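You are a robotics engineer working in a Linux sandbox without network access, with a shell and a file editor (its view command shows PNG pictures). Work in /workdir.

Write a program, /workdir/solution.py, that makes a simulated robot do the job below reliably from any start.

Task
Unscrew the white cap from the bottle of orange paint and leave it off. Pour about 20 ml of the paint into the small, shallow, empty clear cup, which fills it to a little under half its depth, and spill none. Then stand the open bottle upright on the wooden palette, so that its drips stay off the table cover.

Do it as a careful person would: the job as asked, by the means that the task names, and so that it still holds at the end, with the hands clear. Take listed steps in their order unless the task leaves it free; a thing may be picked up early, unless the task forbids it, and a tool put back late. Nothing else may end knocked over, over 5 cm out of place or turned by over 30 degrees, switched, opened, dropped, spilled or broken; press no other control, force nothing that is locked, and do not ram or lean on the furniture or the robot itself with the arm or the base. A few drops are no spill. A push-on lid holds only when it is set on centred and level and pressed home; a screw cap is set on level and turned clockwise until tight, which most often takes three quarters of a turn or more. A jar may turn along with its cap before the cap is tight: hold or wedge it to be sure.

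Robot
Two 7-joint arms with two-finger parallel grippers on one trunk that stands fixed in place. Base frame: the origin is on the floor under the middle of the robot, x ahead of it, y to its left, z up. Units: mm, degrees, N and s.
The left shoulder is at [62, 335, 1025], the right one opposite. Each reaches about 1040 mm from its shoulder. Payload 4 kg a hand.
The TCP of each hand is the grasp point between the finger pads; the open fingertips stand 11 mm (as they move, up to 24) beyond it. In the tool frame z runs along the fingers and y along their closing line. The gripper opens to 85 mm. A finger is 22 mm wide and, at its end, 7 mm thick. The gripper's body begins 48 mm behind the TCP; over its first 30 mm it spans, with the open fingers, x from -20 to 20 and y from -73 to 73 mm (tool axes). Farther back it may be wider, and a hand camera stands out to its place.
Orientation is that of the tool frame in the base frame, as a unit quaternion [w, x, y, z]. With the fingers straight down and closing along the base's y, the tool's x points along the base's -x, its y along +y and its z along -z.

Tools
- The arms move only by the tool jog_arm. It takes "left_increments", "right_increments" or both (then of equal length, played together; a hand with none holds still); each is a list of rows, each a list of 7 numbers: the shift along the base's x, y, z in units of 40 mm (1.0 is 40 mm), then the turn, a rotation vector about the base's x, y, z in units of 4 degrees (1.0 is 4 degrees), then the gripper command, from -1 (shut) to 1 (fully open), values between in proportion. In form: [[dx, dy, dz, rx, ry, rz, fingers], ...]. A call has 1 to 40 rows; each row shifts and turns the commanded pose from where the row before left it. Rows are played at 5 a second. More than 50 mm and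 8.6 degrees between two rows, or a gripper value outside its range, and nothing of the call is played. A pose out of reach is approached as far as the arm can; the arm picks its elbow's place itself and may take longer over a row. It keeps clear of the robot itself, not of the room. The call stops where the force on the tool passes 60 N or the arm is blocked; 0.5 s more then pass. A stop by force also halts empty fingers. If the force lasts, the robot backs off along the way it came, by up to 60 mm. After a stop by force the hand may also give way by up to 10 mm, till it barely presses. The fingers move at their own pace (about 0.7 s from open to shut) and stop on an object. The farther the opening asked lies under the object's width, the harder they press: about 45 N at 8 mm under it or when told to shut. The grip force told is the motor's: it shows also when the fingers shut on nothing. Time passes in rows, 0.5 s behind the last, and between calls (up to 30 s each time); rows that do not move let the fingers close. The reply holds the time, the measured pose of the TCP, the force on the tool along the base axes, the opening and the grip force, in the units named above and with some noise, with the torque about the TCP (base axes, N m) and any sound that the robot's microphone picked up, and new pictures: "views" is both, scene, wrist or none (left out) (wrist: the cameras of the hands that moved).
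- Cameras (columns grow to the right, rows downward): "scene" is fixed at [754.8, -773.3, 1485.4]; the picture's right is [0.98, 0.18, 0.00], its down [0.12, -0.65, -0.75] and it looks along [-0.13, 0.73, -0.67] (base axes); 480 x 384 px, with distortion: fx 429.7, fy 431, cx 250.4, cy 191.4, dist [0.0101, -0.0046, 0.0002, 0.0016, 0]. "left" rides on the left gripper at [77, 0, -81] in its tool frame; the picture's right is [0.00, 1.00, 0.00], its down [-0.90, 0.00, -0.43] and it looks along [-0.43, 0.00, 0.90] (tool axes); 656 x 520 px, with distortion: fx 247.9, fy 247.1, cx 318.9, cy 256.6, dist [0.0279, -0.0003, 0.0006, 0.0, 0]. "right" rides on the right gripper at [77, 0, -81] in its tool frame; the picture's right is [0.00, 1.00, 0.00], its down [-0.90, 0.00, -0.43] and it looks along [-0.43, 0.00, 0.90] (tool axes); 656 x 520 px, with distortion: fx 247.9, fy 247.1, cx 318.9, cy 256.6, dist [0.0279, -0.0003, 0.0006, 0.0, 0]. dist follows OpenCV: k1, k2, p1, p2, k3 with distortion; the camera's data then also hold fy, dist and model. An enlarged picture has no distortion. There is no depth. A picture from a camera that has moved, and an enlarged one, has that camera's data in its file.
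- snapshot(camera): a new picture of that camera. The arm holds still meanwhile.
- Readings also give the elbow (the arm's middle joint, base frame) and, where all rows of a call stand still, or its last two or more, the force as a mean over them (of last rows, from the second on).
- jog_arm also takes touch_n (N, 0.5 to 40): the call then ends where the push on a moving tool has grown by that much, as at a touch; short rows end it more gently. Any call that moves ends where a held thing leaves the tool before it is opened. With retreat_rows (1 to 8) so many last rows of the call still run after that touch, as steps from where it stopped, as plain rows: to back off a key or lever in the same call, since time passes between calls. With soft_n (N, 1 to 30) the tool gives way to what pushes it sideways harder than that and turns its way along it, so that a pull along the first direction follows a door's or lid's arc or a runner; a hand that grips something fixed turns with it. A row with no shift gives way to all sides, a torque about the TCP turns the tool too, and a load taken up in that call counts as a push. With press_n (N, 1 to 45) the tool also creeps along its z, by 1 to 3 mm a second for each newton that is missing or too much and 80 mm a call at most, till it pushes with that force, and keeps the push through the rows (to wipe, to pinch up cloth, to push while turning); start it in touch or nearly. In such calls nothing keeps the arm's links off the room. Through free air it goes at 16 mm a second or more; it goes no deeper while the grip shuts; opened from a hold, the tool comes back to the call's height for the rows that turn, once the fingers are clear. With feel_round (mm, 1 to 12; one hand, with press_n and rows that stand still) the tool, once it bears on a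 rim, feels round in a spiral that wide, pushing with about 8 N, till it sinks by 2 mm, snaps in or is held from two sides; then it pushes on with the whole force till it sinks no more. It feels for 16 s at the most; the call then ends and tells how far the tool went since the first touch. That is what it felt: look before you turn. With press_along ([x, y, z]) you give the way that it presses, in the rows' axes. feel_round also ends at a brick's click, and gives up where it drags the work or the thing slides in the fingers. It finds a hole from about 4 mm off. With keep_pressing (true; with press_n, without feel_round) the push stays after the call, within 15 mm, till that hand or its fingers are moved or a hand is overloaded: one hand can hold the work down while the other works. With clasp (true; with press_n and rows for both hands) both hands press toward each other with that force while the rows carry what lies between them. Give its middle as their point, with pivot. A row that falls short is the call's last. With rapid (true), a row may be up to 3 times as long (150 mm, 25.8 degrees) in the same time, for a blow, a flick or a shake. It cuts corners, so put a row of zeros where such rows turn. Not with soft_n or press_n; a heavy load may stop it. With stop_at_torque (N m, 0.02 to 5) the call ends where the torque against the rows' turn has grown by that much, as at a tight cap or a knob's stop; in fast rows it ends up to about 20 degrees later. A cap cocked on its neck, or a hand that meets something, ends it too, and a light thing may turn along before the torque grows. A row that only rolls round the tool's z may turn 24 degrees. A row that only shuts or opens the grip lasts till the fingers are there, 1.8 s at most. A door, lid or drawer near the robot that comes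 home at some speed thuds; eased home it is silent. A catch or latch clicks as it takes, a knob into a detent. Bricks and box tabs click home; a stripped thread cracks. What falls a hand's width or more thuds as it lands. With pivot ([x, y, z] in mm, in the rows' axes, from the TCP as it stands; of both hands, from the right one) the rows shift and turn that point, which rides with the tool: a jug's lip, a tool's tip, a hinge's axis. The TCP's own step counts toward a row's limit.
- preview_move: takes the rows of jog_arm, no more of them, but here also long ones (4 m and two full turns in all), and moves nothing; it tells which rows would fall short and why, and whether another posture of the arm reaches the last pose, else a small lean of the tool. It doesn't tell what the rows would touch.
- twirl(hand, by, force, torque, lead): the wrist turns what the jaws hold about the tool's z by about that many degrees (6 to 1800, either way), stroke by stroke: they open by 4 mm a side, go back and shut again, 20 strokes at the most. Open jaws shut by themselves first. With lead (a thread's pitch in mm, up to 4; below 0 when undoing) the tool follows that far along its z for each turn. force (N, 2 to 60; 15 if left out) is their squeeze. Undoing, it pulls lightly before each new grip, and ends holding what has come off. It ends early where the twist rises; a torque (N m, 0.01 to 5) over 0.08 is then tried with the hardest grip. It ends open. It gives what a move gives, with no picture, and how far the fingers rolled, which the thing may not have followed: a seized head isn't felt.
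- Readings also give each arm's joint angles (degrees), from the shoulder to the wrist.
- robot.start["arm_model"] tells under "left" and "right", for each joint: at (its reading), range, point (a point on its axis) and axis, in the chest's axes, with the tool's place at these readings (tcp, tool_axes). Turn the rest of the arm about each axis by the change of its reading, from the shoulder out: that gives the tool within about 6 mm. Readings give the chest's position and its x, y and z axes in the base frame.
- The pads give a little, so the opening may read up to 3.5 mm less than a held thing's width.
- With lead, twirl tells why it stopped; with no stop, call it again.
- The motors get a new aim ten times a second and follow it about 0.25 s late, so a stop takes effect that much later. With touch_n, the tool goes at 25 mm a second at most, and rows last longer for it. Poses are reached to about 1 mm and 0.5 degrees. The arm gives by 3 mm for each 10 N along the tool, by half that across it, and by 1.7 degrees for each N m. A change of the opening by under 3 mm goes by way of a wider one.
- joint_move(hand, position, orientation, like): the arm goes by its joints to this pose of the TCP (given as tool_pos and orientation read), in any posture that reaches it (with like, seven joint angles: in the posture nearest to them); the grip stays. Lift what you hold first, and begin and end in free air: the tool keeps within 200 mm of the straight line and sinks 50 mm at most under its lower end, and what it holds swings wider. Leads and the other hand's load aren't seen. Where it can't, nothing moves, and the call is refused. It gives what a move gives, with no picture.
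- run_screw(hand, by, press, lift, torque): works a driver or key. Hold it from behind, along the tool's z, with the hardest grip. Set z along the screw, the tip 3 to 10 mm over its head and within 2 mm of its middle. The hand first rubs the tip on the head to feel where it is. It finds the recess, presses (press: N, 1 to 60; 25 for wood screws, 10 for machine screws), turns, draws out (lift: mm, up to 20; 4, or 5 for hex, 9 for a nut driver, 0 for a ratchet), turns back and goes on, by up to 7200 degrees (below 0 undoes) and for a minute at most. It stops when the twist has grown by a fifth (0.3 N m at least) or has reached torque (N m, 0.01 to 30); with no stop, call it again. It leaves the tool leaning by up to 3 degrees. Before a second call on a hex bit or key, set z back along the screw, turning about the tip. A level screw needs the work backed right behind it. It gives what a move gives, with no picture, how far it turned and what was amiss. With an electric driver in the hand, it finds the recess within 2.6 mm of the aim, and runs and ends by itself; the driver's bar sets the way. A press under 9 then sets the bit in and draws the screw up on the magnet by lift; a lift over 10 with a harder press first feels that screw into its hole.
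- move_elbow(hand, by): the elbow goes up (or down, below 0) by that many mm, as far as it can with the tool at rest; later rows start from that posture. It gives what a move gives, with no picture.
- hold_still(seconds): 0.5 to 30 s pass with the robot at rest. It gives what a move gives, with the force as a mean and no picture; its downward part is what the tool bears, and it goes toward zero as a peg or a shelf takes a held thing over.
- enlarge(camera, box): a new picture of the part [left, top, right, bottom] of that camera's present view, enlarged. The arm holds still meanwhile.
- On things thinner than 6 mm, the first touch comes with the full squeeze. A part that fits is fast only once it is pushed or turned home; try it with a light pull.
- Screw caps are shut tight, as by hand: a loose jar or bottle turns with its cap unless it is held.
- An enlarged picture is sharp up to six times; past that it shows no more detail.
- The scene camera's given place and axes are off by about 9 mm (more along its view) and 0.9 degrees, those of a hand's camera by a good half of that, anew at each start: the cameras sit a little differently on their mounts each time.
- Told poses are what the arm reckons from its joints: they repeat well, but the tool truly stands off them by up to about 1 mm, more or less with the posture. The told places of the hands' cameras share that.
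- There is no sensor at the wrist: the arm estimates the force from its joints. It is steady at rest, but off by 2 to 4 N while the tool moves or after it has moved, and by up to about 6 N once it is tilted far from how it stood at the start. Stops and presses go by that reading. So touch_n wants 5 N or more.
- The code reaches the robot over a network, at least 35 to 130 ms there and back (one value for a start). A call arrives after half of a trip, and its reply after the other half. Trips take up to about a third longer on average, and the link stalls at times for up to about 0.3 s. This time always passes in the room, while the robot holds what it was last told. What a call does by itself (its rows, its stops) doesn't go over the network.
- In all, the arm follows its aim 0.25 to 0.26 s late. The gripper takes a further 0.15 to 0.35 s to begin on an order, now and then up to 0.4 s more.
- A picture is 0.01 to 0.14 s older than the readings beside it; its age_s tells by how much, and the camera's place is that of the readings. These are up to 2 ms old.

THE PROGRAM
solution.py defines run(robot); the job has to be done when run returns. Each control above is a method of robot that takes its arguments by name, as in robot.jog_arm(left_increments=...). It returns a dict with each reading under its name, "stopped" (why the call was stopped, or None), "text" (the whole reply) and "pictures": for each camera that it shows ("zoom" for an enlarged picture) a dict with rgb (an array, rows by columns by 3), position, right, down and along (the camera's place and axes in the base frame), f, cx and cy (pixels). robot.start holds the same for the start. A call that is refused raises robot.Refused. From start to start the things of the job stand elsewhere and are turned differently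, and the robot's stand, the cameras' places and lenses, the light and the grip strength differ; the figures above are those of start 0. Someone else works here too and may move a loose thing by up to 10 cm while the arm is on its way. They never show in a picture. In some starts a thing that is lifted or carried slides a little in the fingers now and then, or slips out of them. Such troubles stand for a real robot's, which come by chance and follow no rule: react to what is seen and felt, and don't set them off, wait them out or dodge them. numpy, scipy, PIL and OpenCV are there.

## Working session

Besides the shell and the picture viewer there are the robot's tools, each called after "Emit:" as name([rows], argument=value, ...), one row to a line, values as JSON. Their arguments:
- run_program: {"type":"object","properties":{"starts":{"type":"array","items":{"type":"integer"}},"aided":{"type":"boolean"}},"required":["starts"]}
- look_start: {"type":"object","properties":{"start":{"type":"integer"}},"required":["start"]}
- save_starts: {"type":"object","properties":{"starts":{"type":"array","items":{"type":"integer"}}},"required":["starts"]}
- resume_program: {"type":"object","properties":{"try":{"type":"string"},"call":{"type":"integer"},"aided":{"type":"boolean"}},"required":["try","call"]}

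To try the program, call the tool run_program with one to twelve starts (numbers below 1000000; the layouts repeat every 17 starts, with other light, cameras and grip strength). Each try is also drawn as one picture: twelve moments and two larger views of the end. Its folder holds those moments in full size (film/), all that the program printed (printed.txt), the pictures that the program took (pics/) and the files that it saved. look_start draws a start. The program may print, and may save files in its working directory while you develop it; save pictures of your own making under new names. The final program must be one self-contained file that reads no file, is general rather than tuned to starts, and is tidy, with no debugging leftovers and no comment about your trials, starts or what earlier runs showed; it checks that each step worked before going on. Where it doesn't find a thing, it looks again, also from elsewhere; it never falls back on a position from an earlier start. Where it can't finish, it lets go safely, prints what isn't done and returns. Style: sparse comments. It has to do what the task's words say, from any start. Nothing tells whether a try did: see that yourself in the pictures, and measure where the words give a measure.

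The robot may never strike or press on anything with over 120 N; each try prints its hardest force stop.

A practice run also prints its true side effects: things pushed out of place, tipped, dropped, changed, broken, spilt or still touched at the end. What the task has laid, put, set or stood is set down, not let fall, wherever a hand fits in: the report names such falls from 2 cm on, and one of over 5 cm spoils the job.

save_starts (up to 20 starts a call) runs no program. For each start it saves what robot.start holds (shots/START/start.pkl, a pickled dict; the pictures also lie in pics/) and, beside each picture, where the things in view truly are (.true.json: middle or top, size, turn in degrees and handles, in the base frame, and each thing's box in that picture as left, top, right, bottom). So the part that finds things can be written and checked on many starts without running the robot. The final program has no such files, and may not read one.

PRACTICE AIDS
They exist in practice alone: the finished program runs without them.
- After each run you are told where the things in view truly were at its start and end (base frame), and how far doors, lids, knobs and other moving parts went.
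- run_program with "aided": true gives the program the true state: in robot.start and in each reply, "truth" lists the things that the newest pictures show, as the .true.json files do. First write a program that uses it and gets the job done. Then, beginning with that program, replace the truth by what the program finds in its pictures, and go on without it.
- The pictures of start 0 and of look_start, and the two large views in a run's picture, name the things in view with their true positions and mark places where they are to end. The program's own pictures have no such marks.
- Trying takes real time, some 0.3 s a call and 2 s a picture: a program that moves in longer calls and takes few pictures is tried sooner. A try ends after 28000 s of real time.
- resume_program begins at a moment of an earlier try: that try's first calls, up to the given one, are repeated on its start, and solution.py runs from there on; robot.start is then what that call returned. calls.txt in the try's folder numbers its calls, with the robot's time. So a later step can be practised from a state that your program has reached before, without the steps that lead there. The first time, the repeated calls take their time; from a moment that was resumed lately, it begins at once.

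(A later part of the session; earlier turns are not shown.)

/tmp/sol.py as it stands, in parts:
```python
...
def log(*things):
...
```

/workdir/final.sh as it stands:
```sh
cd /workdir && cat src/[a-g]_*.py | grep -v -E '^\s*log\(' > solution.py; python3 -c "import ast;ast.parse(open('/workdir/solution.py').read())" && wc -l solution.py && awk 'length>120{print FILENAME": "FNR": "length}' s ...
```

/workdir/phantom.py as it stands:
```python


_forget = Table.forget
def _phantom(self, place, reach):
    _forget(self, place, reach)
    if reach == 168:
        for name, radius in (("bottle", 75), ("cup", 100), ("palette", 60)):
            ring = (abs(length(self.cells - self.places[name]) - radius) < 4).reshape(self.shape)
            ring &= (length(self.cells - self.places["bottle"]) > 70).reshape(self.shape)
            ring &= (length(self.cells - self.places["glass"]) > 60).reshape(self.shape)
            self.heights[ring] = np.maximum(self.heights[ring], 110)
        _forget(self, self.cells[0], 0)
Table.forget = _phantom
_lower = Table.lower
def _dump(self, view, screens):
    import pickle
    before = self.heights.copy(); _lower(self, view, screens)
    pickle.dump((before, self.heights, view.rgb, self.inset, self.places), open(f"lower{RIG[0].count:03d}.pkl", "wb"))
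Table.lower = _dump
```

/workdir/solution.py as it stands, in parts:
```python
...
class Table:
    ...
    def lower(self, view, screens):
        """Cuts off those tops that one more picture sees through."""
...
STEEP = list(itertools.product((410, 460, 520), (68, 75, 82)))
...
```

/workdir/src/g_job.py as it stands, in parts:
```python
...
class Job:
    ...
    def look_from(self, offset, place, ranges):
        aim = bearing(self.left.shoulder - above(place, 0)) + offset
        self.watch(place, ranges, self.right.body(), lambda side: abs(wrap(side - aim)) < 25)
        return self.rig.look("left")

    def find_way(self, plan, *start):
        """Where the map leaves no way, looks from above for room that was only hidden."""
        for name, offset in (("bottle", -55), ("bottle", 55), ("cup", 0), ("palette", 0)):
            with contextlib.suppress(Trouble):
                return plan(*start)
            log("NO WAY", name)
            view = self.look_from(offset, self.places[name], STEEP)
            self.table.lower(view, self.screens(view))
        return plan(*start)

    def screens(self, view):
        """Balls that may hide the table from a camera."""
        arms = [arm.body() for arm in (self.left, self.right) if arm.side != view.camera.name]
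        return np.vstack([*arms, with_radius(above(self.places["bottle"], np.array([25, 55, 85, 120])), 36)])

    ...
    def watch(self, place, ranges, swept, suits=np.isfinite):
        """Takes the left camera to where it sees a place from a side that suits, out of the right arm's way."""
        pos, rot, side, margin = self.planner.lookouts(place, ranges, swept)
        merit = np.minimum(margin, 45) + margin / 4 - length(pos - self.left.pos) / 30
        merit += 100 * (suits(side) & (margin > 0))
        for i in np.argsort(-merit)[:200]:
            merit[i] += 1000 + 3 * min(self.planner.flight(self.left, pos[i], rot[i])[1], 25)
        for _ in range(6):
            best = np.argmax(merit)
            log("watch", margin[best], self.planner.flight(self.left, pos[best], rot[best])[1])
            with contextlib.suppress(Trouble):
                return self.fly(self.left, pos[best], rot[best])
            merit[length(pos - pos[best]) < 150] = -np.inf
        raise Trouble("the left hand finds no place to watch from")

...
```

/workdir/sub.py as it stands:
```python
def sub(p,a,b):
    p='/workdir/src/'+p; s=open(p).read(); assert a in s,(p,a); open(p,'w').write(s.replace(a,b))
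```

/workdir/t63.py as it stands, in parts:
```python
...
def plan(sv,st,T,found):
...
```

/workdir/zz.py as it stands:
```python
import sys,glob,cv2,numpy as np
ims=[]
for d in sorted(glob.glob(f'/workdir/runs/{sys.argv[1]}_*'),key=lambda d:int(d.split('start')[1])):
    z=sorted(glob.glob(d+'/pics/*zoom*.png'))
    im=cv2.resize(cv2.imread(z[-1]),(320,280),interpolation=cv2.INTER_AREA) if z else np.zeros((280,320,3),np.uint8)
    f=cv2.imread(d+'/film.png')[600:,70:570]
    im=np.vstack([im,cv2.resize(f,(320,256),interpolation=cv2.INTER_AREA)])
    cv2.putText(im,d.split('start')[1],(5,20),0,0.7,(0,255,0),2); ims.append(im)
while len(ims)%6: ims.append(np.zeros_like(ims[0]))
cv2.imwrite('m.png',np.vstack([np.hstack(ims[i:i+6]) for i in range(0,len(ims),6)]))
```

View /workdir/m.png

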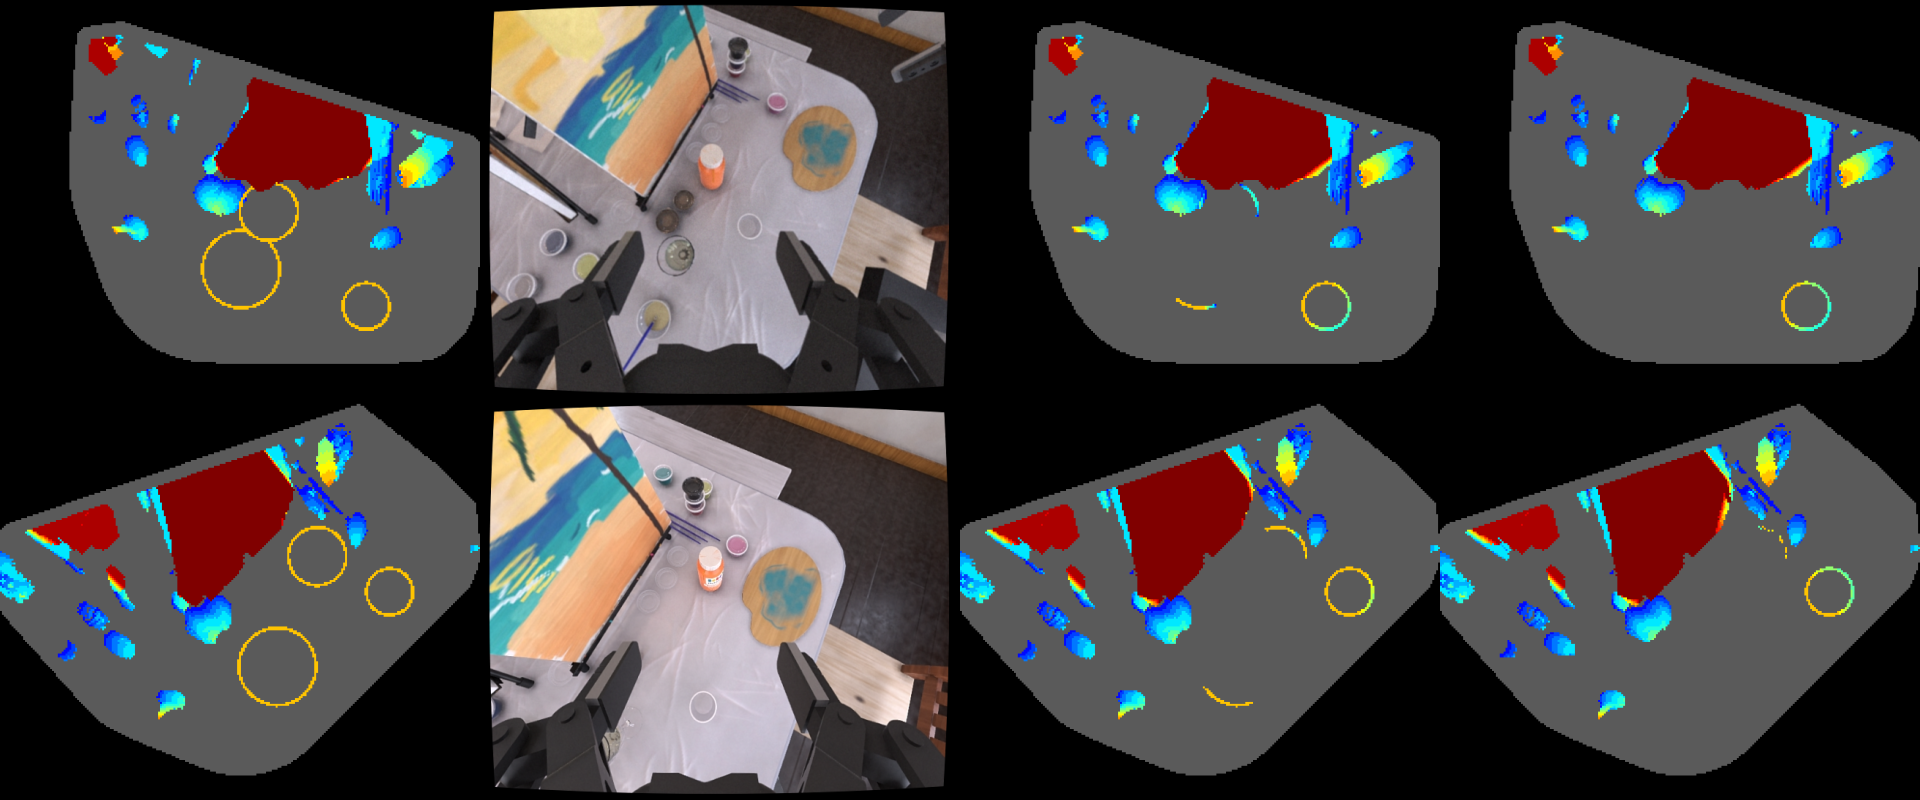

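```bash
cd /workdir && python3 - <<'EOF'
import glob,re,numpy as np
ok=[]
for f in sorted(glob.glob('/workdir/runs/0[123]*/log.txt')):
    if '/036_' in f: continue
    L=open(f).read().split('\n')
    for a,b in zip(L,L[1:]):
        m=re.match(r'\d+ watch (\S+) (\S+)$',a)
        if m: ok.append((float(m.group(1)),float(m.group(2)),f.split('/')[3],b[:40]))
ok.sort(); print(len(ok))
for o in ok[:14]: print(o)
print(sorted(ok,key=lambda o:o[1])[:6])
EOF
```

```text
402
(-5.22, 40.0, '032_start4005', '234 SWING [l t=260 p=[ 478. -108. 1088.]')
(0.82, 40.0, '032_start4005', '230 SWING [l t=257 p=[ 478. -108. 1088.]')
(12.96, 40.0, '015_start6', '60 fly [l t=128 p=[414. 227. 997.] j=[-4')
(16.48, 40.0, '018_start102', '17 fly [l t=52 p=[ 610.  120. 1086.] j=[')
(16.49, 40.0, '019_start102', '17 fly [l t=54 p=[ 610.  119. 1086.] j=[')
(17.91, 40.0, '035_start5010', '17 fly [l t=60 p=[ 377. -329. 1085.] j=[')
(19.12, 7.61, '032_start4012', '242 fly [l t=278 p=[510. 491. 998.] j=[-')
(19.52, 40.0, '015_start12', '17 fly [l t=44 p=[ 510. -129. 1043.] j=[')
(19.6, 40.0, '015_start1', '160 fly [l t=183 p=[ 529.  195. 1113.] j')
(19.6, 40.0, '015_start1', '17 fly [l t=49 p=[ 556.  270. 1044.] j=[')
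(19.6, 40.0, '015_start1', '31 fly [l t=63 p=[ 555.  261. 1038.] j=[')
(19.6, 40.0, '015_start1', '66 fly [l t=120 p=[479. 229. 998.] j=[-5')
(19.6, 40.0, '015_start11', '112   relook glass l [644.9, -293.5] 0.1')
(19.6, 40.0, '015_start11', '17 fly [l t=44 p=[ 555. -164.  998.] j=[')
[(37.94, -2.01, '032_start4003', '228 SWING [l t=283 p=[ 542.  120. 1053.]'), (19.12, 7.61, '032_start4012', '242 fly [l t=278 p=[510. 491. 998.] j=[-'), (49.58, 36.73, '018_start102', '24 fly [l t=62 p=[ 609.  124. 1044.] j=['), (50.83, 37.27, '019_start102', '26 fly [l t=68 p=[ 610.   57. 1084.] j=['), (52.08, 39.1, '028_start2001', '36 SWING [l t=67 p=[ 219. -152. 1027.] j'), (-5.22, 40.0, '032_start4005', '234 SWING [l t=260 p=[ 478. -108. 1088.]')]
```

```bash
cd /workdir && python3 - <<'EOF'
from sub import sub
sub('g_job.py','''        for _ in range(6):
            best = np.argmax(merit)''','''        merit[margin < -20] = -np.inf
        while np.isfinite(merit.max()):
            best = np.argmax(merit)''')
sub('g_job.py','''        for name, offset in (("bottle", -55), ("bottle", 55), ("cup", 0), ("palette", 0)):
            with contextlib.suppress(Trouble):
                return plan(*start)
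            log("NO WAY", name)
            view = self.look_from(offset, self.places[name], STEEP)
            self.table.lower(view, self.screens(view))
''','''        for name, offset in (("bottle", -55), ("bottle", 55), ("cup", 0)):
            with contextlib.suppress(Trouble):
                return plan(*start)
            log("NO WAY", name)
            with contextlib.suppress(Trouble):
                view = self.look_from(offset, self.places[name], STEEP)
                self.table.lower(view, self.screens(view))
''')
EOF
sed -i 's/, ("palette", 60)):/):/' phantom.py; sh build.sh; cat phantom.py >> solution.py; grep -n -A18 'def watch(self, place' src/g_job.py
```

```text
1645 solution.py
133:    def watch(self, place, ranges, swept, suits=np.isfinite):
134-        """Takes the left camera to where it sees a place from a side that suits, out of the right arm's way."""
135-        pos, rot, side, margin = self.planner.lookouts(place, ranges, swept)
136-        merit = np.minimum(margin, 45) + margin / 4 - length(pos - self.left.pos) / 30
137-        merit += 100 * (suits(side) & (margin > 0))
138-        for i in np.argsort(-merit)[:200]:
139-            merit[i] += 1000 + 3 * min(self.planner.flight(self.left, pos[i], rot[i])[1], 25)
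140-        merit[margin < -20] = -np.inf
141-        while np.isfinite(merit.max()):
142-            best = np.argmax(merit)
143-            log("watch", margin[best], self.planner.flight(self.left, pos[best], rot[best])[1])
144-            with contextlib.suppress(Trouble):
145-                return self.fly(self.left, pos[best], rot[best])
146-            merit[length(pos - pos[best]) < 150] = -np.inf
147-        raise Trouble("the left hand finds no place to watch from")
148-
149-    # ---- the bottle in the right hand
150-
151-    def floor(self):
```

Emit:
run_program(starts=[5009,5005])

```text
start 5009: the program ran to its end; ended at 335 s after 303 calls; force stops 0; side effects: none; picture: runs/037_start5009/film.png
truly, at the start (base frame, mm): paint bottle middle [648.0, -546.0, 829.0], turned -84.0 degrees; portion cup middle [547.0, -419.0, 775.0], turned -166.0 degrees; paint palette middle [422.0, -689.0, 762.0], turned -90.0 degrees; bottle cap middle [648.0, -546.0, 892.0], turned -84.0 degrees; round brush middle [635.0, -124.0, 828.0], turned -90.0 degrees; small rinse cup middle [635.0, -156.0, 790.0], turned 90.0 degrees; white wine glass middle [644.0, -293.0, 835.0], turned 90.0 degrees; cup lid middle [716.0, -406.0, 784.0], turned -23.0 degrees; small cup of black paint middle [716.0, -406.0, 771.0], turned -23.0 degrees; sunset painting middle [865.0, -560.0, 1030.0], turned -89.0 degrees; table easel middle [863.0, -538.0, 960.0], turned -89.0 degrees; cup lid middle [726.0, -339.0, 789.0], turned 13.0 degrees; easel arm middle [885.0, -416.0, 1079.0], turned to 63.0 degrees (shut 26.0, open 100.0); cup of black paint middle [726.0, -339.0, 774.0], turned 13.0 degrees
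truly, at the end (base frame, mm): paint bottle middle [425.0, -683.0, 833.0], turned -75.0 degrees; portion cup middle [547.0, -419.0, 775.0], turned -166.0 degrees; paint palette middle [422.0, -689.0, 762.0], turned -90.0 degrees; cup lid middle [614.0, -807.0, 791.0], turned -25.0 degrees; cup of mauve paint middle [614.0, -807.0, 775.0], turned -25.0 degrees; bottle cap middle [517.0, -128.0, 769.0], turned 166.0 degrees; white wine glass middle [644.0, -293.0, 835.0], turned 90.0 degrees; round brush middle [635.0, -124.0, 828.0], turned -90.0 degrees; small rinse cup middle [635.0, -156.0, 790.0], turned 90.0 degrees
truly, parts that move: easel arm turns from 26 (shut) to 100 (open) degrees: 63 at the start, 63 to 63 on the way, 63 at the end
Done: the cap is off, the cup holds about 19.8 ml and the bottle stands on the palette.

start 5005: the program ran to its end; ended at 288 s after 235 calls; force stops 0; side effects: none; picture: runs/037_start5005/film.png
truly, at the start (base frame, mm): paint bottle middle [480.0, -342.0, 829.0], turned 108.0 degrees; portion cup middle [666.0, -540.0, 775.0], turned -30.0 degrees; paint palette middle [440.0, -750.0, 762.0], turned 90.0 degrees; round brush middle [635.0, -124.0, 828.0], turned -90.0 degrees; bottle cap middle [480.0, -342.0, 892.0], turned 108.0 degrees; small rinse cup middle [635.0, -156.0, 790.0], turned 90.0 degrees; white wine glass middle [644.0, -292.0, 835.0], turned 90.0 degrees; sunset painting middle [865.0, -560.0, 1030.0], turned -89.0 degrees; cup lid middle [615.0, -806.0, 791.0], turned -25.0 degrees; table easel middle [864.0, -538.0, 960.0], turned -89.0 degrees; cup of mauve paint middle [615.0, -806.0, 775.0], turned -25.0 degrees; cup lid middle [717.0, -405.0, 784.0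], turned -23.0 degrees; cup lid middle [752.0, -629.0, 761.0], turned 132.0 degrees; small cup of black paint middle [717.0, -405.0, 771.0], turned -23.0 degrees; cup lid middle [760.0, -549.0, 761.0], turned 91.0 degrees; cup lid middle [840.0, -156.0, 791.0], turned -126.0 degrees
truly, at the end (base frame, mm): paint bottle middle [437.0, -752.0, 833.0], turned -163.0 degrees; portion cup middle [666.0, -540.0, 775.0], turned -30.0 degrees; paint palette middle [440.0, -750.0, 762.0], turned 90.0 degrees; cup lid middle [615.0, -806.0, 791.0], turned -25.0 degrees; cup of mauve paint middle [615.0, -806.0, 775.0], turned -25.0 degrees; bottle cap middle [530.0, -116.0, 769.0], turned 43.0 degrees; white wine glass middle [644.0, -292.0, 835.0], turned 90.0 degrees; round brush middle [635.0, -124.0, 828.0], turned -90.0 degrees; small rinse cup middle [635.0, -156.0, 790.0], turned 90.0 degrees
truly, parts that move: easel arm turns from 26 (shut) to 100 (open) degrees: 63 at the start, 63 to 63 on the way, 63 at the end
Done: the cap is off, the cup holds about 20.8 ml and the bottle stands on the palette.
```

```bash
cd /workdir && grep -c 'NO WAY' runs/037_*/log.txt; sh final.sh | head -3; cat > tidy.py <<'EOF'
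import ast,re,builtins
src=open('/workdir/solution.py').read(); t=ast.parse(src)
defs=set()
for n in ast.walk(t):
    if isinstance(n,(ast.FunctionDef,ast.ClassDef)): defs.add(n.name)
    if isinstance(n,ast.Name) and isinstance(n.ctx,ast.Store): defs.add(n.id)
    if isinstance(n,ast.arg): defs.add(n.arg)
    if isinstance(n,ast.alias): defs.add((n.asname or n.name))
    if isinstance(n,ast.ExceptHandler) and n.name: defs.add(n.name)
used={n.id for n in ast.walk(t) if isinstance(n,ast.Name) and isinstance(n.ctx,ast.Load)}
attrs={n.attr for n in ast.walk(t) if isinstance(n,ast.Attribute) and isinstance(n.ctx,ast.Load)}
print('undefined',used-defs-set(dir(builtins)))
print('unused',defs-used-attrs)
for f in ast.walk(t):
    if isinstance(f,ast.FunctionDef):
        st={n.id for n in ast.walk(f) if isinstance(n,ast.Name) and isinstance(n.ctx,ast.Store)}|{a.arg for a in f.args.args}
        ld={n.id for n in ast.walk(f) if isinstance(n,ast.Name) and isinstance(n.ctx,ast.Load)}
        if st-ld-{'_','self'}: print(f.name,st-ld)
print('long',[i for i,l in enumerate(src.split('\n')) if len(l)>120])
EOF
python3 tidy.py; md5sum solution.py; cp solution.py /tmp/solution_038.py; rm -rf /tmp/src_038; cp -r src /tmp/src_038
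```

```text
runs/037_start5005/log.txt:3
runs/037_start5009/log.txt:3
1578 solution.py
6:import contextlib
7:import itertools
undefined set()
unused {'__init__', '_'}
long []
058981b3455fd6d51465c182acf06dc7  solution.py
```

Emit:
run_program(starts=[6001,6002,6003,6004,6008,6010,6011,6012,6013,6015,6016,6017])

```text
start 6001: the program ran to its end; ended at 253 s after 213 calls; force stops 0; side effects: none; picture: runs/038_start6001/film.png
truly, at the start (base frame, mm): paint bottle middle [880.0, -79.0, 829.0], turned -34.0 degrees; portion cup middle [791.0, -3.0, 775.0], turned -156.0 degrees; paint palette middle [754.0, -315.0, 762.0], turned -47.0 degrees; white wine glass middle [592.0, 178.0, 835.0], turned 135.0 degrees; round brush middle [466.0, 291.0, 828.0], turned -45.0 degrees; small rinse cup middle [489.0, 268.0, 790.0], turned 135.0 degrees; cup lid middle [682.0, 203.0, 789.0], turned 58.0 degrees; cup of black paint middle [682.0, 203.0, 774.0], turned 58.0 degrees; easel arm middle [849.0, 260.0, 1079.0], turned to 63.0 degrees (shut 26.0, open 100.0); cup lid middle [723.0, 149.0, 784.0], turned 22.0 degrees; small cup of black paint middle [723.0, 149.0, 771.0], turned 22.0 degrees
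truly, at the end (base frame, mm): paint bottle middle [752.0, -311.0, 833.0], turned -64.0 degrees; portion cup middle [791.0, -3.0, 775.0], turned -156.0 degrees; paint palette middle [754.0, -315.0, 762.0], turned -47.0 degrees; white wine glass middle [592.0, 178.0, 835.0], turned 135.0 degrees; easel arm middle [849.0, 260.0, 1079.0], turned to 63.0 degrees (shut 26.0, open 100.0); cup lid middle [682.0, 203.0, 789.0], turned 58.0 degrees; cup lid middle [723.0, 149.0, 784.0], turned 22.0 degrees; small cup of black paint middle [723.0, 149.0, 771.0], turned 22.0 degrees; cup of black paint middle [682.0, 203.0, 774.0], turned 58.0 degrees; sunset painting middle [937.0, 145.0, 1030.0], turned -44.0 degrees; table easel middle [920.0, 159.0, 960.0], turned -44.0 degrees; cup lid middle [934.0, -207.0, 791.0], turned 20.0 degrees; cup of mauve paint middle [934.0, -207.0, 775.0], turned 20.0 degrees; small rinse cup middle [489.0, 268.0, 790.0], turned 135.0 degrees; cup lid middle [855.0, 78.0, 761.0], turned 136.0 degrees; bottle cap middle [389.0, 158.0, 769.0], turned 108.0 degrees
truly, parts that move: easel arm turns from 26 (shut) to 100 (open) degrees: 63 at the start, 63 to 63 on the way, 63 at the end
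Done: the cap is off, the cup holds about 20.7 ml and the bottle stands on the palette.

start 6002: the program ran to its end; ended at 236 s after 215 calls; force stops 0; side effects: none; picture: runs/038_start6002/film.png
truly, at the start (base frame, mm): paint bottle middle [826.0, 27.0, 829.0], turned 163.0 degrees; portion cup middle [705.0, 95.0, 775.0], turned -175.0 degrees; paint palette middle [806.0, -255.0, 762.0], turned 135.0 degrees; round brush middle [501.0, 326.0, 828.0], turned -45.0 degrees; white wine glass middle [627.0, 213.0, 835.0], turned 135.0 degrees; small rinse cup middle [524.0, 303.0, 790.0], turned 135.0 degrees; bottle cap middle [826.0, 27.0, 892.0], turned 163.0 degrees; cup lid middle [717.0, 238.0, 789.0], turned 58.0 degrees
truly, at the end (base frame, mm): paint bottle middle [804.0, -257.0, 833.0], turned 145.0 degrees; portion cup middle [705.0, 95.0, 775.0], turned -175.0 degrees; paint palette middle [806.0, -255.0, 762.0], turned 135.0 degrees; white wine glass middle [627.0, 213.0, 835.0], turned 135.0 degrees; bottle cap middle [450.0, 176.0, 769.0], turned -71.0 degrees; cup lid middle [969.0, -171.0, 791.0], turned 20.0 degrees; cup of mauve paint middle [969.0, -171.0, 775.0], turned 20.0 degrees; round brush middle [501.0, 326.0, 828.0], turned -45.0 degrees; small rinse cup middle [524.0, 303.0, 790.0], turned 135.0 degrees; cup lid middle [717.0, 238.0, 789.0], turned 58.0 degrees; cup lid middle [758.0, 184.0, 784.0], turned 22.0 degrees; cup of black paint middle [717.0, 238.0, 774.0], turned 58.0 degrees; small cup of black paint middle [758.0, 184.0, 771.0], turned 22.0 degrees; cup lid middle [997.0, 3.0, 761.0], turned -119.0 degrees; cup lid middle [941.0, 51.0, 761.0], turned 177.0 degrees
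truly, parts that move: easel arm turns from 26 (shut) to 100 (open) degrees: 63 at the start, 63 to 63 on the way, 63 at the end; easel arm turns from 26 (shut) to 100 (open) degrees: 63 at the start, 63 to 63 on the way, 63 at the end; easel arm turns from 26 (shut) to 100 (open) degrees: 63 at the start, 63 to 63 on the way, 63 at the end
Done: the cap is off, the cup holds about 20.8 ml and the bottle stands on the palette.

start 6003: the program ran to its end; ended at 269 s after 200 calls; force stops 0; side effects: none; picture: runs/038_start6003/film.png
truly, at the start (base frame, mm): paint bottle middle [689.0, -62.0, 829.0], turned 130.0 degrees; portion cup middle [565.0, 138.0, 775.0], turned 127.0 degrees; paint palette middle [806.0, -255.0, 762.0], turned 135.0 degrees; white wine glass middle [627.0, 213.0, 835.0], turned 135.0 degrees; round brush middle [501.0, 326.0, 828.0], turned -45.0 degrees; small rinse cup middle [524.0, 303.0, 790.0], turned 135.0 degrees; bottle cap middle [689.0, -62.0, 892.0], turned 130.0 degrees; cup lid middle [717.0, 238.0, 789.0], turned 58.0 degrees; cup of black paint middle [717.0, 238.0, 774.0], turned 58.0 degrees; cup lid middle [758.0, 184.0, 784.0], turned 22.0 degrees; small cup of black paint middle [758.0, 184.0, 771.0], turned 22.0 degrees; cup lid middle [669.0, 448.0, 791.0], turned -81.0 degrees; cup of lime paint middle [669.0, 448.0, 775.0], turned -81.0 degrees; table easel middle [956.0, 195.0, 960.0], turned -44.0 degrees; easel arm middle [878.0, 431.0, 1083.0], turned to 63.0 degrees (shut 26.0, open 100.0)
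truly, at the end (base frame, mm): paint bottle middle [805.0, -259.0, 833.0], turned 137.0 degrees; portion cup middle [565.0, 138.0, 775.0], turned 127.0 degrees; paint palette middle [806.0, -255.0, 762.0], turned 135.0 degrees; white wine glass middle [627.0, 213.0, 835.0], turned 135.0 degrees; bottle cap middle [420.0, 167.0, 769.0], turned 53.0 degrees; cup lid middle [969.0, -171.0, 791.0], turned 20.0 degrees; cup of mauve paint middle [969.0, -171.0, 775.0], turned 20.0 degrees; round brush middle [501.0, 326.0, 828.0], turned -45.0 degrees; small rinse cup middle [524.0, 303.0, 790.0], turned 135.0 degrees; cup lid middle [717.0, 238.0, 789.0], turned 58.0 degrees; cup lid middle [758.0, 184.0, 784.0], turned 22.0 degrees; cup of black paint middle [717.0, 238.0, 774.0], turned 58.0 degrees; small cup of black paint middle [758.0, 184.0, 771.0], turned 22.0 degrees; easel arm middle [885.0, 296.0, 1079.0], turned to 63.0 degrees (shut 26.0, open 100.0)
truly, parts that move: easel arm turns from 26 (shut) to 100 (open) degrees: 63 at the start, 63 to 63 on the way, 63 at the end
Done: the cap is off, the cup holds about 18.8 ml and the bottle stands on the palette.

start 6004: the program ran to its end; ended at 253 s after 198 calls; force stops 0; side effects: none; picture: runs/038_start6004/film.png
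truly, at the start (base frame, mm): paint bottle middle [655.0, -54.0, 829.0], turned 134.0 degrees; portion cup middle [567.0, 136.0, 775.0], turned -127.0 degrees; paint palette middle [774.0, -308.0, 762.0], turned -44.0 degrees; white wine glass middle [627.0, 213.0, 835.0], turned 135.0 degrees; round brush middle [501.0, 326.0, 828.0], turned -45.0 degrees; small rinse cup middle [524.0, 303.0, 790.0], turned 135.0 degrees; bottle cap middle [655.0, -54.0, 892.0], turned 134.0 degrees; cup lid middle [717.0, 238.0, 789.0], turned 58.0 degrees; cup of black paint middle [717.0, 238.0, 774.0], turned 58.0 degrees; cup lid middle [758.0, 184.0, 784.0], turned 22.0 degrees; small cup of black paint middle [758.0, 184.0, 771.0], turned 22.0 degrees
truly, at the end (base frame, mm): paint bottle middle [771.0, -304.0, 833.0], turned 66.0 degrees; portion cup middle [567.0, 136.0, 775.0], turned -127.0 degrees; paint palette middle [774.0, -308.0, 762.0], turned -44.0 degrees; white wine glass middle [627.0, 213.0, 835.0], turned 135.0 degrees; bottle cap middle [435.0, 199.0, 769.0], turned 58.0 degrees; round brush middle [501.0, 326.0, 828.0], turned -45.0 degrees; cup lid middle [717.0, 238.0, 789.0], turned 58.0 degrees; cup lid middle [758.0, 184.0, 784.0], turned 22.0 degrees; small rinse cup middle [524.0, 303.0, 790.0], turned 135.0 degrees; cup lid middle [969.0, -171.0, 791.0], turned 20.0 degrees; cup of black paint middle [717.0, 238.0, 774.0], turned 58.0 degrees; small cup of black paint middle [758.0, 184.0, 771.0], turned 22.0 degrees; cup of mauve paint middle [969.0, -171.0, 775.0], turned 20.0 degrees; table easel middle [956.0, 195.0, 960.0], turned -44.0 degrees; sunset painting middle [972.0, 180.0, 1030.0], turned -44.0 degrees; cup lid middle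 [891.0, 113.0, 761.0], turned 136.0 degrees
truly, parts that move: easel arm turns from 26 (shut) to 100 (open) degrees: 63 at the start, 63 to 63 on the way, 63 at the end; easel arm turns from 26 (shut) to 100 (open) degrees: 63 at the start, 63 to 63 on the way, 63 at the end; easel arm turns from 26 (shut) to 100 (open) degrees: 63 at the start, 63 to 63 on the way, 63 at the end
Done: the cap is off, the cup holds about 19.5 ml and the bottle stands on the palette.

start 6008: the program ran to its end; ended at 288 s after 239 calls; force stops 0; side effects: none; picture: runs/038_start6008/film.png
truly, at the start (base frame, mm): paint bottle middle [480.0, -342.0, 829.0], turned 108.0 degrees; portion cup middle [666.0, -540.0, 775.0], turned -30.0 degrees; paint palette middle [440.0, -750.0, 762.0], turned 90.0 degrees; bottle cap middle [480.0, -342.0, 892.0], turned 108.0 degrees; round brush middle [635.0, -124.0, 828.0], turned -90.0 degrees; small rinse cup middle [635.0, -156.0, 790.0], turned 90.0 degrees; white wine glass middle [644.0, -293.0, 835.0], turned 90.0 degrees
truly, at the end (base frame, mm): paint bottle middle [440.0, -755.0, 833.0], turned 79.0 degrees; portion cup middle [666.0, -540.0, 775.0], turned -30.0 degrees; paint palette middle [440.0, -750.0, 762.0], turned 90.0 degrees; white wine glass middle [644.0, -293.0, 835.0], turned 90.0 degrees; cup lid middle [614.0, -807.0, 791.0], turned -25.0 degrees; cup of mauve paint middle [614.0, -807.0, 775.0], turned -25.0 degrees; round brush middle [635.0, -124.0, 828.0], turned -90.0 degrees; cup lid middle [726.0, -339.0, 789.0], turned 13.0 degrees; small rinse cup middle [635.0, -156.0, 790.0], turned 90.0 degrees; cup lid middle [716.0, -406.0, 784.0], turned -23.0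 degrees; cup of black paint middle [726.0, -339.0, 774.0], turned 13.0 degrees; small cup of black paint middle [716.0, -406.0, 771.0], turned -23.0 degrees; bottle cap middle [535.0, -114.0, 769.0], turned 8.0 degrees; easel arm middle [885.0, -416.0, 1079.0], turned to 63.0 degrees (shut 26.0, open 100.0); table easel middle [863.0, -538.0, 960.0], turned -89.0 degrees; sunset painting middle [865.0, -560.0, 1030.0], turned -89.0 degrees
truly, parts that move: easel arm turns from 26 (shut) to 100 (open) degrees: 63 at the start, 63 to 63 on the way, 63 at the end
Done: the cap is off, the cup holds about 19.1 ml and the bottle stands on the palette.

start 6010: the program ran to its end; ended at 270 s after 216 calls; force stops 0; side effects: none; picture: runs/038_start6010/film.png
truly, at the start (base frame, mm): paint bottle middle [933.0, -105.0, 829.0], turned -75.0 degrees; portion cup middle [647.0, -1.0, 775.0], turned 45.0 degrees; paint palette middle [841.0, -290.0, 762.0], turned 135.0 degrees; white wine glass middle [662.0, 178.0, 835.0], turned 135.0 degrees; round brush middle [537.0, 291.0, 828.0], turned -45.0 degrees; small rinse cup middle [559.0, 268.0, 790.0], turned 135.0 degrees
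truly, at the end (base frame, mm): paint bottle middle [842.0, -292.0, 833.0], turned -85.0 degrees; portion cup middle [647.0, -1.0, 775.0], turned 45.0 degrees; paint palette middle [841.0, -290.0, 762.0], turned 135.0 degrees; white wine glass middle [662.0, 178.0, 835.0], turned 135.0 degrees; cup lid middle [1005.0, -207.0, 791.0], turned 20.0 degrees; cup of mauve paint middle [1005.0, -207.0, 775.0], turned 20.0 degrees; cup lid middle [753.0, 203.0, 789.0], turned 58.0 degrees; round brush middle [537.0, 291.0, 828.0], turned -45.0 degrees; cup lid middle [793.0, 149.0, 784.0], turned 22.0 degrees; small rinse cup middle [559.0, 268.0, 790.0], turned 135.0 degrees; bottle cap middle [463.0, 158.0, 769.0], turned -86.0 degrees; cup of black paint middle [753.0, 203.0, 774.0], turned 58.0 degrees; small cup of black paint middle [793.0, 149.0, 771.0], turned 22.0 degrees; table easel middle [991.0, 159.0, 960.0], turned -44.0 degrees; sunset painting middle [1007.0, 145.0, 1030.0], turned -44.0 degrees; cup lid middle [976.0, 15.0, 761.0], turned 177.0 degrees
truly, parts that move: easel arm turns from 26 (shut) to 100 (open) degrees: 63 at the start, 63 to 63 on the way, 63 at the end
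Done: the cap is off, the cup holds about 20.5 ml and the bottle stands on the palette.

start 6011: the program ran to its end; ended at 325 s after 299 calls; force stops 0; side effects: none; picture: runs/038_start6011/film.png
truly, at the start (base frame, mm): paint bottle middle [554.0, -512.0, 829.0], turned -172.0 degrees; portion cup middle [510.0, -234.0, 775.0], turned 68.0 degrees; paint palette middle [366.0, -702.0, 762.0], turned 90.0 degrees; bottle cap middle [554.0, -512.0, 892.0], turned -172.0 degrees; round brush middle [585.0, -74.0, 828.0], turned -90.0 degrees; small rinse cup middle [585.0, -106.0, 790.0], turned 90.0 degrees; white wine glass middle [594.0, -242.0, 835.0], turned 90.0 degrees; cup lid middle [676.0, -289.0, 789.0], turned 13.0 degrees; sunset painting middle [815.0, -510.0, 1030.0], turned -89.0 degrees; cup of black paint middle [676.0, -289.0, 774.0], turned 13.0 degrees
truly, at the end (base frame, mm): paint bottle middle [362.0, -706.0, 833.0], turned 177.0 degrees; portion cup middle [510.0, -234.0, 775.0], turned 68.0 degrees; paint palette middle [366.0, -702.0, 762.0], turned 90.0 degrees; cup lid middle [565.0, -756.0, 791.0], turned -25.0 degrees; cup of mauve paint middle [565.0, -756.0, 775.0], turned -25.0 degrees
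Done: the cap is off, the cup holds about 21.1 ml and the bottle stands on the palette.

start 6012: the program ran to its end; ended at 268 s after 234 calls; force stops 0; side effects: none; picture: runs/038_start6012/film.png
truly, at the start (base frame, mm): paint bottle middle [648.0, -546.0, 829.0], turned -84.0 degrees; portion cup middle [547.0, -419.0, 775.0], turned -166.0 degrees; paint palette middle [422.0, -689.0, 762.0], turned -90.0 degrees; round brush middle [635.0, -124.0, 828.0], turned -90.0 degrees; bottle cap middle [648.0, -546.0, 892.0], turned -84.0 degrees; small rinse cup middle [635.0, -156.0, 790.0], turned 90.0 degrees; white wine glass middle [644.0, -293.0, 835.0], turned 90.0 degrees
truly, at the end (base frame, mm): paint bottle middle [426.0, -683.0, 833.0], turned -74.0 degrees; portion cup middle [547.0, -419.0, 775.0], turned -166.0 degrees; paint palette middle [422.0, -689.0, 762.0], turned -90.0 degrees; white wine glass middle [644.0, -293.0, 835.0], turned 90.0 degrees; round brush middle [635.0, -124.0, 828.0], turned -90.0 degrees; small rinse cup middle [635.0, -156.0, 790.0], turned 90.0 degrees; bottle cap middle [531.0, -117.0, 769.0], turned 168.0 degrees; cup lid middle [614.0, -807.0, 791.0], turned -25.0 degrees; cup of mauve paint middle [614.0, -807.0, 775.0], turned -25.0 degrees; cup lid middle [726.0, -339.0, 789.0], turned 13.0 degrees; cup of black paint middle [726.0, -339.0, 774.0], turned 13.0 degrees; cup lid middle [716.0, -406.0, 784.0], turned -23.0 degrees; small cup of black paint middle [716.0, -406.0, 771.0], turned -23.0 degrees; easel arm middle [885.0, -416.0, 1079.0], turned to 63.0 degrees (shut 26.0, open 100.0)
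truly, parts that move: easel arm turns from 26 (shut) to 100 (open) degrees: 63 at the start, 63 to 63 on the way, 63 at the end
Done: the cap is off, the cup holds about 19.1 ml and the bottle stands on the palette.

start 6013: the program ran to its end; ended at 315 s after 268 calls; force stops 0; side effects: none; picture: runs/038_start6013/film.png
truly, at the start (base frame, mm): paint bottle middle [682.0, -449.0, 829.0], turned -6.0 degrees; portion cup middle [533.0, -378.0, 775.0], turned 48.0 degrees; paint palette middle [440.0, -700.0, 762.0], turned 90.0 degrees; bottle cap middle [682.0, -449.0, 892.0], turned -6.0 degrees; round brush middle [635.0, -74.0, 828.0], turned -90.0 degrees; white wine glass middle [644.0, -243.0, 835.0], turned 90.0 degrees; small rinse cup middle [635.0, -106.0, 790.0], turned 90.0 degrees; cup lid middle [614.0, -757.0, 791.0], turned -25.0 degrees; sunset painting middle [865.0, -510.0, 1030.0], turned -89.0 degrees; table easel middle [863.0, -488.0, 960.0], turned -89.0 degrees; cup of mauve paint middle [614.0, -757.0, 775.0], turned -25.0 degrees; cup lid middle [751.0, -579.0, 761.0], turned 132.0 degrees; cup lid middle [716.0, -356.0, 784.0], turned -23.0 degrees; cup lid middle [760.0, -500.0, 761.0], turned 91.0 degrees; small cup of black paint middle [716.0, -356.0, 771.0], turned -23.0 degrees; cup lid middle [757.0, -653.0, 761.0], turned -164.0 degrees
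truly, at the end (base frame, mm): paint bottle middle [440.0, -702.0, 833.0], turned -16.0 degrees; portion cup middle [533.0, -378.0, 775.0], turned 47.0 degrees; paint palette middle [440.0, -700.0, 762.0], turned 90.0 degrees; white wine glass middle [644.0, -243.0, 835.0], turned 90.0 degrees; cup lid middle [614.0, -757.0, 791.0], turned -25.0 degrees; cup of mauve paint middle [614.0, -757.0, 775.0], turned -25.0 degrees; round brush middle [635.0, -74.0, 828.0], turned -90.0 degrees; small rinse cup middle [635.0, -106.0, 790.0], turned 90.0 degrees; cup lid middle [726.0, -289.0, 789.0], turned 13.0 degrees; bottle cap middle [537.0, -85.0, 769.0], turned -89.0 degrees; cup lid middle [716.0, -356.0, 784.0], turned -23.0 degrees; cup of black paint middle [726.0, -289.0, 774.0], turned 13.0 degrees; small cup of black paint middle [716.0, -356.0, 771.0], turned -23.0 degrees; table easel middle [863.0, -488.0, 960.0], turned -89.0 degrees; sunset painting middle [865.0, -510.0, 1030.0], turned -89.0 degrees; cup lid middle [760.0, -500.0, 761.0], turned 91.0 degrees
truly, parts that move: easel arm turns from 26 (shut) to 100 (open) degrees: 63 at the start, 63 to 63 on the way, 63 at the end
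Done: the cap is off, the cup holds about 19.3 ml and the bottle stands on the palette.

start 6015: the program ran to its end; ended at 219 s after 193 calls; force stops 0; side effects: none; picture: runs/038_start6015/film.png
truly, at the start (base frame, mm): paint bottle middle [800.0, -54.0, 829.0], turned 20.0 degrees; portion cup middle [503.0, 40.0, 775.0], turned 32.0 degrees; paint palette middle [600.0, -189.0, 762.0], turned -37.0 degrees; white wine glass middle [556.0, 213.0, 835.0], turned 135.0 degrees; round brush middle [431.0, 326.0, 828.0], turned -45.0 degrees; small rinse cup middle [453.0, 303.0, 790.0], turned 135.0 degrees; cup lid middle [647.0, 238.0, 789.0], turned 58.0 degrees; bottle cap middle [800.0, -54.0, 892.0], turned 20.0 degrees; easel arm middle [814.0, 296.0, 1079.0], turned to 63.0 degrees (shut 26.0, open 100.0); cup lid middle [687.0, 184.0, 784.0], turned 22.0 degrees; cup of black paint middle [647.0, 238.0, 774.0], turned 58.0 degrees; small cup of black paint middle [687.0, 184.0, 771.0], turned 22.0 degrees
truly, at the end (base frame, mm): paint bottle middle [598.0, -185.0, 833.0], turned 70.0 degrees; portion cup middle [503.0, 40.0, 775.0], turned 32.0 degrees; paint palette middle [600.0, -189.0, 762.0], turned -37.0 degrees; round brush middle [431.0, 326.0, 828.0], turned -45.0 degrees; white wine glass middle [556.0, 213.0, 835.0], turned 135.0 degrees; small rinse cup middle [453.0, 303.0, 790.0], turned 135.0 degrees; bottle cap middle [389.0, 154.0, 769.0], turned 141.0 degrees; cup lid middle [647.0, 238.0, 789.0], turned 58.0 degrees; cup of black paint middle [647.0, 238.0, 774.0], turned 58.0 degrees; cup lid middle [899.0, -171.0, 791.0], turned 20.0 degrees; cup of mauve paint middle [899.0, -171.0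, 775.0], turned 20.0 degrees; cup lid middle [687.0, 184.0, 784.0], turned 22.0 degrees; cup lid middle [599.0, 448.0, 791.0], turned -81.0 degrees; small cup of black paint middle [687.0, 184.0, 771.0], turned 22.0 degrees; cup of lime paint middle [599.0, 448.0, 775.0], turned -81.0 degrees; easel arm middle [814.0, 296.0, 1079.0], turned to 63.0 degrees (shut 26.0, open 100.0)
truly, parts that move: easel arm turns from 26 (shut) to 100 (open) degrees: 63 at the start, 63 to 63 on the way, 63 at the end
Done: the cap is off, the cup holds about 20.8 ml and the bottle stands on the palette.

start 6016: the program ran to its end; ended at 276 s after 212 calls; force stops 0; side effects: none; picture: runs/038_start6016/film.png
truly, at the start (base frame, mm): paint bottle middle [718.0, 112.0, 829.0], turned 56.0 degrees; portion cup middle [849.0, 56.0, 775.0], turned -139.0 degrees; paint palette middle [819.0, -276.0, 762.0], turned 133.0 degrees; round brush middle [572.0, 326.0, 828.0], turned -45.0 degrees; small rinse cup middle [595.0, 303.0, 790.0], turned 135.0 degrees; white wine glass middle [698.0, 213.0, 835.0], turned 135.0 degrees; bottle cap middle [718.0, 112.0, 892.0], turned 56.0 degrees
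truly, at the end (base frame, mm): paint bottle middle [818.0, -277.0, 833.0], turned -34.0 degrees; portion cup middle [849.0, 56.0, 775.0], turned -139.0 degrees; paint palette middle [819.0, -276.0, 762.0], turned 133.0 degrees; white wine glass middle [698.0, 213.0, 835.0], turned 135.0 degrees; bottle cap middle [526.0, 208.0, 769.0], turned 51.0 degrees; round brush middle [572.0, 326.0, 828.0], turned -45.0 degrees; cup lid middle [1040.0, -171.0, 791.0], turned 20.0 degrees; cup lid middle [829.0, 184.0, 784.0], turned 22.0 degrees; cup of black paint middle [788.0, 238.0, 774.0], turned 58.0 degrees; cup of mauve paint middle [1040.0, -171.0, 775.0], turned 20.0 degrees; small cup of black paint middle [829.0, 184.0, 771.0], turned 22.0 degrees
Done: the cap is off, the cup holds about 20.1 ml and the bottle stands on the palette.

start 6017: the program ran to its end; ended at 251 s after 207 calls; force stops 0; side effects: none; picture: runs/038_start6017/film.png
truly, at the start (base frame, mm): paint bottle middle [691.0, -71.0, 829.0], turned -158.0 degrees; portion cup middle [610.0, 69.0, 775.0], turned 84.0 degrees; paint palette middle [806.0, -255.0, 762.0], turned 135.0 degrees; white wine glass middle [627.0, 213.0, 835.0], turned 135.0 degrees; round brush middle [501.0, 326.0, 828.0], turned -45.0 degrees; small rinse cup middle [524.0, 303.0, 790.0], turned 135.0 degrees; bottle cap middle [691.0, -71.0, 892.0], turned -158.0 degrees; cup lid middle [717.0, 238.0, 789.0], turned 58.0 degrees; cup of black paint middle [717.0, 238.0, 774.0], turned 58.0 degrees; cup lid middle [758.0, 184.0, 784.0], turned 22.0 degrees; small cup of black paint middle [758.0, 184.0, 771.0], turned 22.0 degrees
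truly, at the end (base frame, mm): paint bottle middle [804.0, -259.0, 833.0], turned 162.0 degrees; portion cup middle [610.0, 69.0, 775.0], turned 84.0 degrees; paint palette middle [806.0, -255.0, 762.0], turned 135.0 degrees; white wine glass middle [627.0, 213.0, 835.0], turned 135.0 degrees; bottle cap middle [454.0, 134.0, 769.0], turned 125.0 degrees; cup lid middle [969.0, -171.0, 791.0], turned 20.0 degrees; round brush middle [501.0, 326.0, 828.0], turned -45.0 degrees; cup lid middle [717.0, 238.0, 789.0], turned 58.0 degrees; cup lid middle [758.0, 184.0, 784.0], turned 22.0 degrees; small rinse cup middle [524.0, 303.0, 790.0], turned 135.0 degrees; cup of mauve paint middle [969.0, -171.0, 775.0], turned 20.0 degrees; cup of black paint middle [717.0, 238.0, 774.0], turned 58.0 degrees; small cup of black paint middle [758.0, 184.0, 771.0], turned 22.0 degrees; table easel middle [956.0, 195.0, 960.0], turned -44.0 degrees; sunset painting middle [972.0, 180.0, 1030.0], turned -44.0 degrees; cup lid middle [891.0, 113.0, 761.0], turned 136.0 degrees
truly, parts that move: easel arm turns from 26 (shut) to 100 (open) degrees: 63 at the start, 63 to 63 on the way, 63 at the end; easel arm turns from 26 (shut) to 100 (open) degrees: 63 at the start, 63 to 63 on the way, 63 at the end; easel arm turns from 26 (shut) to 100 (open) degrees: 63 at the start, 63 to 63 on the way, 63 at the end
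Done: the cap is off, the cup holds about 20.2 ml and the bottle stands on the palette.
```

```bash
cd /workdir && md5sum solution.py runs/038_start6017/solution.py && python3 tidy.py && python3 zz.py 038 && for d in runs/038_*; do echo "$d twirls=$(grep -c twirl $d/calls.txt) calls=$(wc -l < $d/calls.txt) $(cat $d/printed.txt | head -3)"; done; ls runs/038_start6013 runs/038_start6013/film
```

```text
058981b3455fd6d51465c182acf06dc7  solution.py
058981b3455fd6d51465c182acf06dc7  runs/038_start6017/solution.py
undefined set()
unused {'__init__', '_'}
long []
runs/038_start6001 twirls=1 calls=213 Done: the cap is off, the cup holds about 20.7 ml and the bottle stands on the palette.
runs/038_start6002 twirls=1 calls=215 Done: the cap is off, the cup holds about 20.8 ml and the bottle stands on the palette.
runs/038_start6003 twirls=1 calls=200 Done: the cap is off, the cup holds about 18.8 ml and the bottle stands on the palette.
runs/038_start6004 twirls=1 calls=198 Done: the cap is off, the cup holds about 19.5 ml and the bottle stands on the palette.
runs/038_start6008 twirls=1 calls=239 Done: the cap is off, the cup holds about 19.1 ml and the bottle stands on the palette.
runs/038_start6010 twirls=1 calls=216 Done: the cap is off, the cup holds about 20.5 ml and the bottle stands on the palette.
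runs/038_start6011 twirls=1 calls=297 Done: the cap is off, the cup holds about 21.1 ml and the bottle stands on the palette.
runs/038_start6012 twirls=1 calls=234 Done: the cap is off, the cup holds about 19.1 ml and the bottle stands on the palette.
runs/038_start6013 twirls=1 calls=268 Done: the cap is off, the cup holds about 19.3 ml and the bottle stands on the palette.
runs/038_start6015 twirls=1 calls=193 Done: the cap is off, the cup holds about 20.8 ml and the bottle stands on the palette.
runs/038_start6016 twirls=1 calls=212 Done: the cap is off, the cup holds about 20.1 ml and the bottle stands on the palette.
runs/038_start6017 twirls=1 calls=207 Done: the cap is off, the cup holds about 20.2 ml and the bottle stands on the palette.
runs/038_start6013:
calls.txt
film
film.png
pics
printed.txt
solution.py

runs/038_start6013/film:
00_0s.png
01_16s.png
02_63s.png
03_76s.png
04_94s.png
05_113s.png
06_135s.png
07_191s.png
08_227s.png
09_254s.png
10_300s.png
11_315s.png
```

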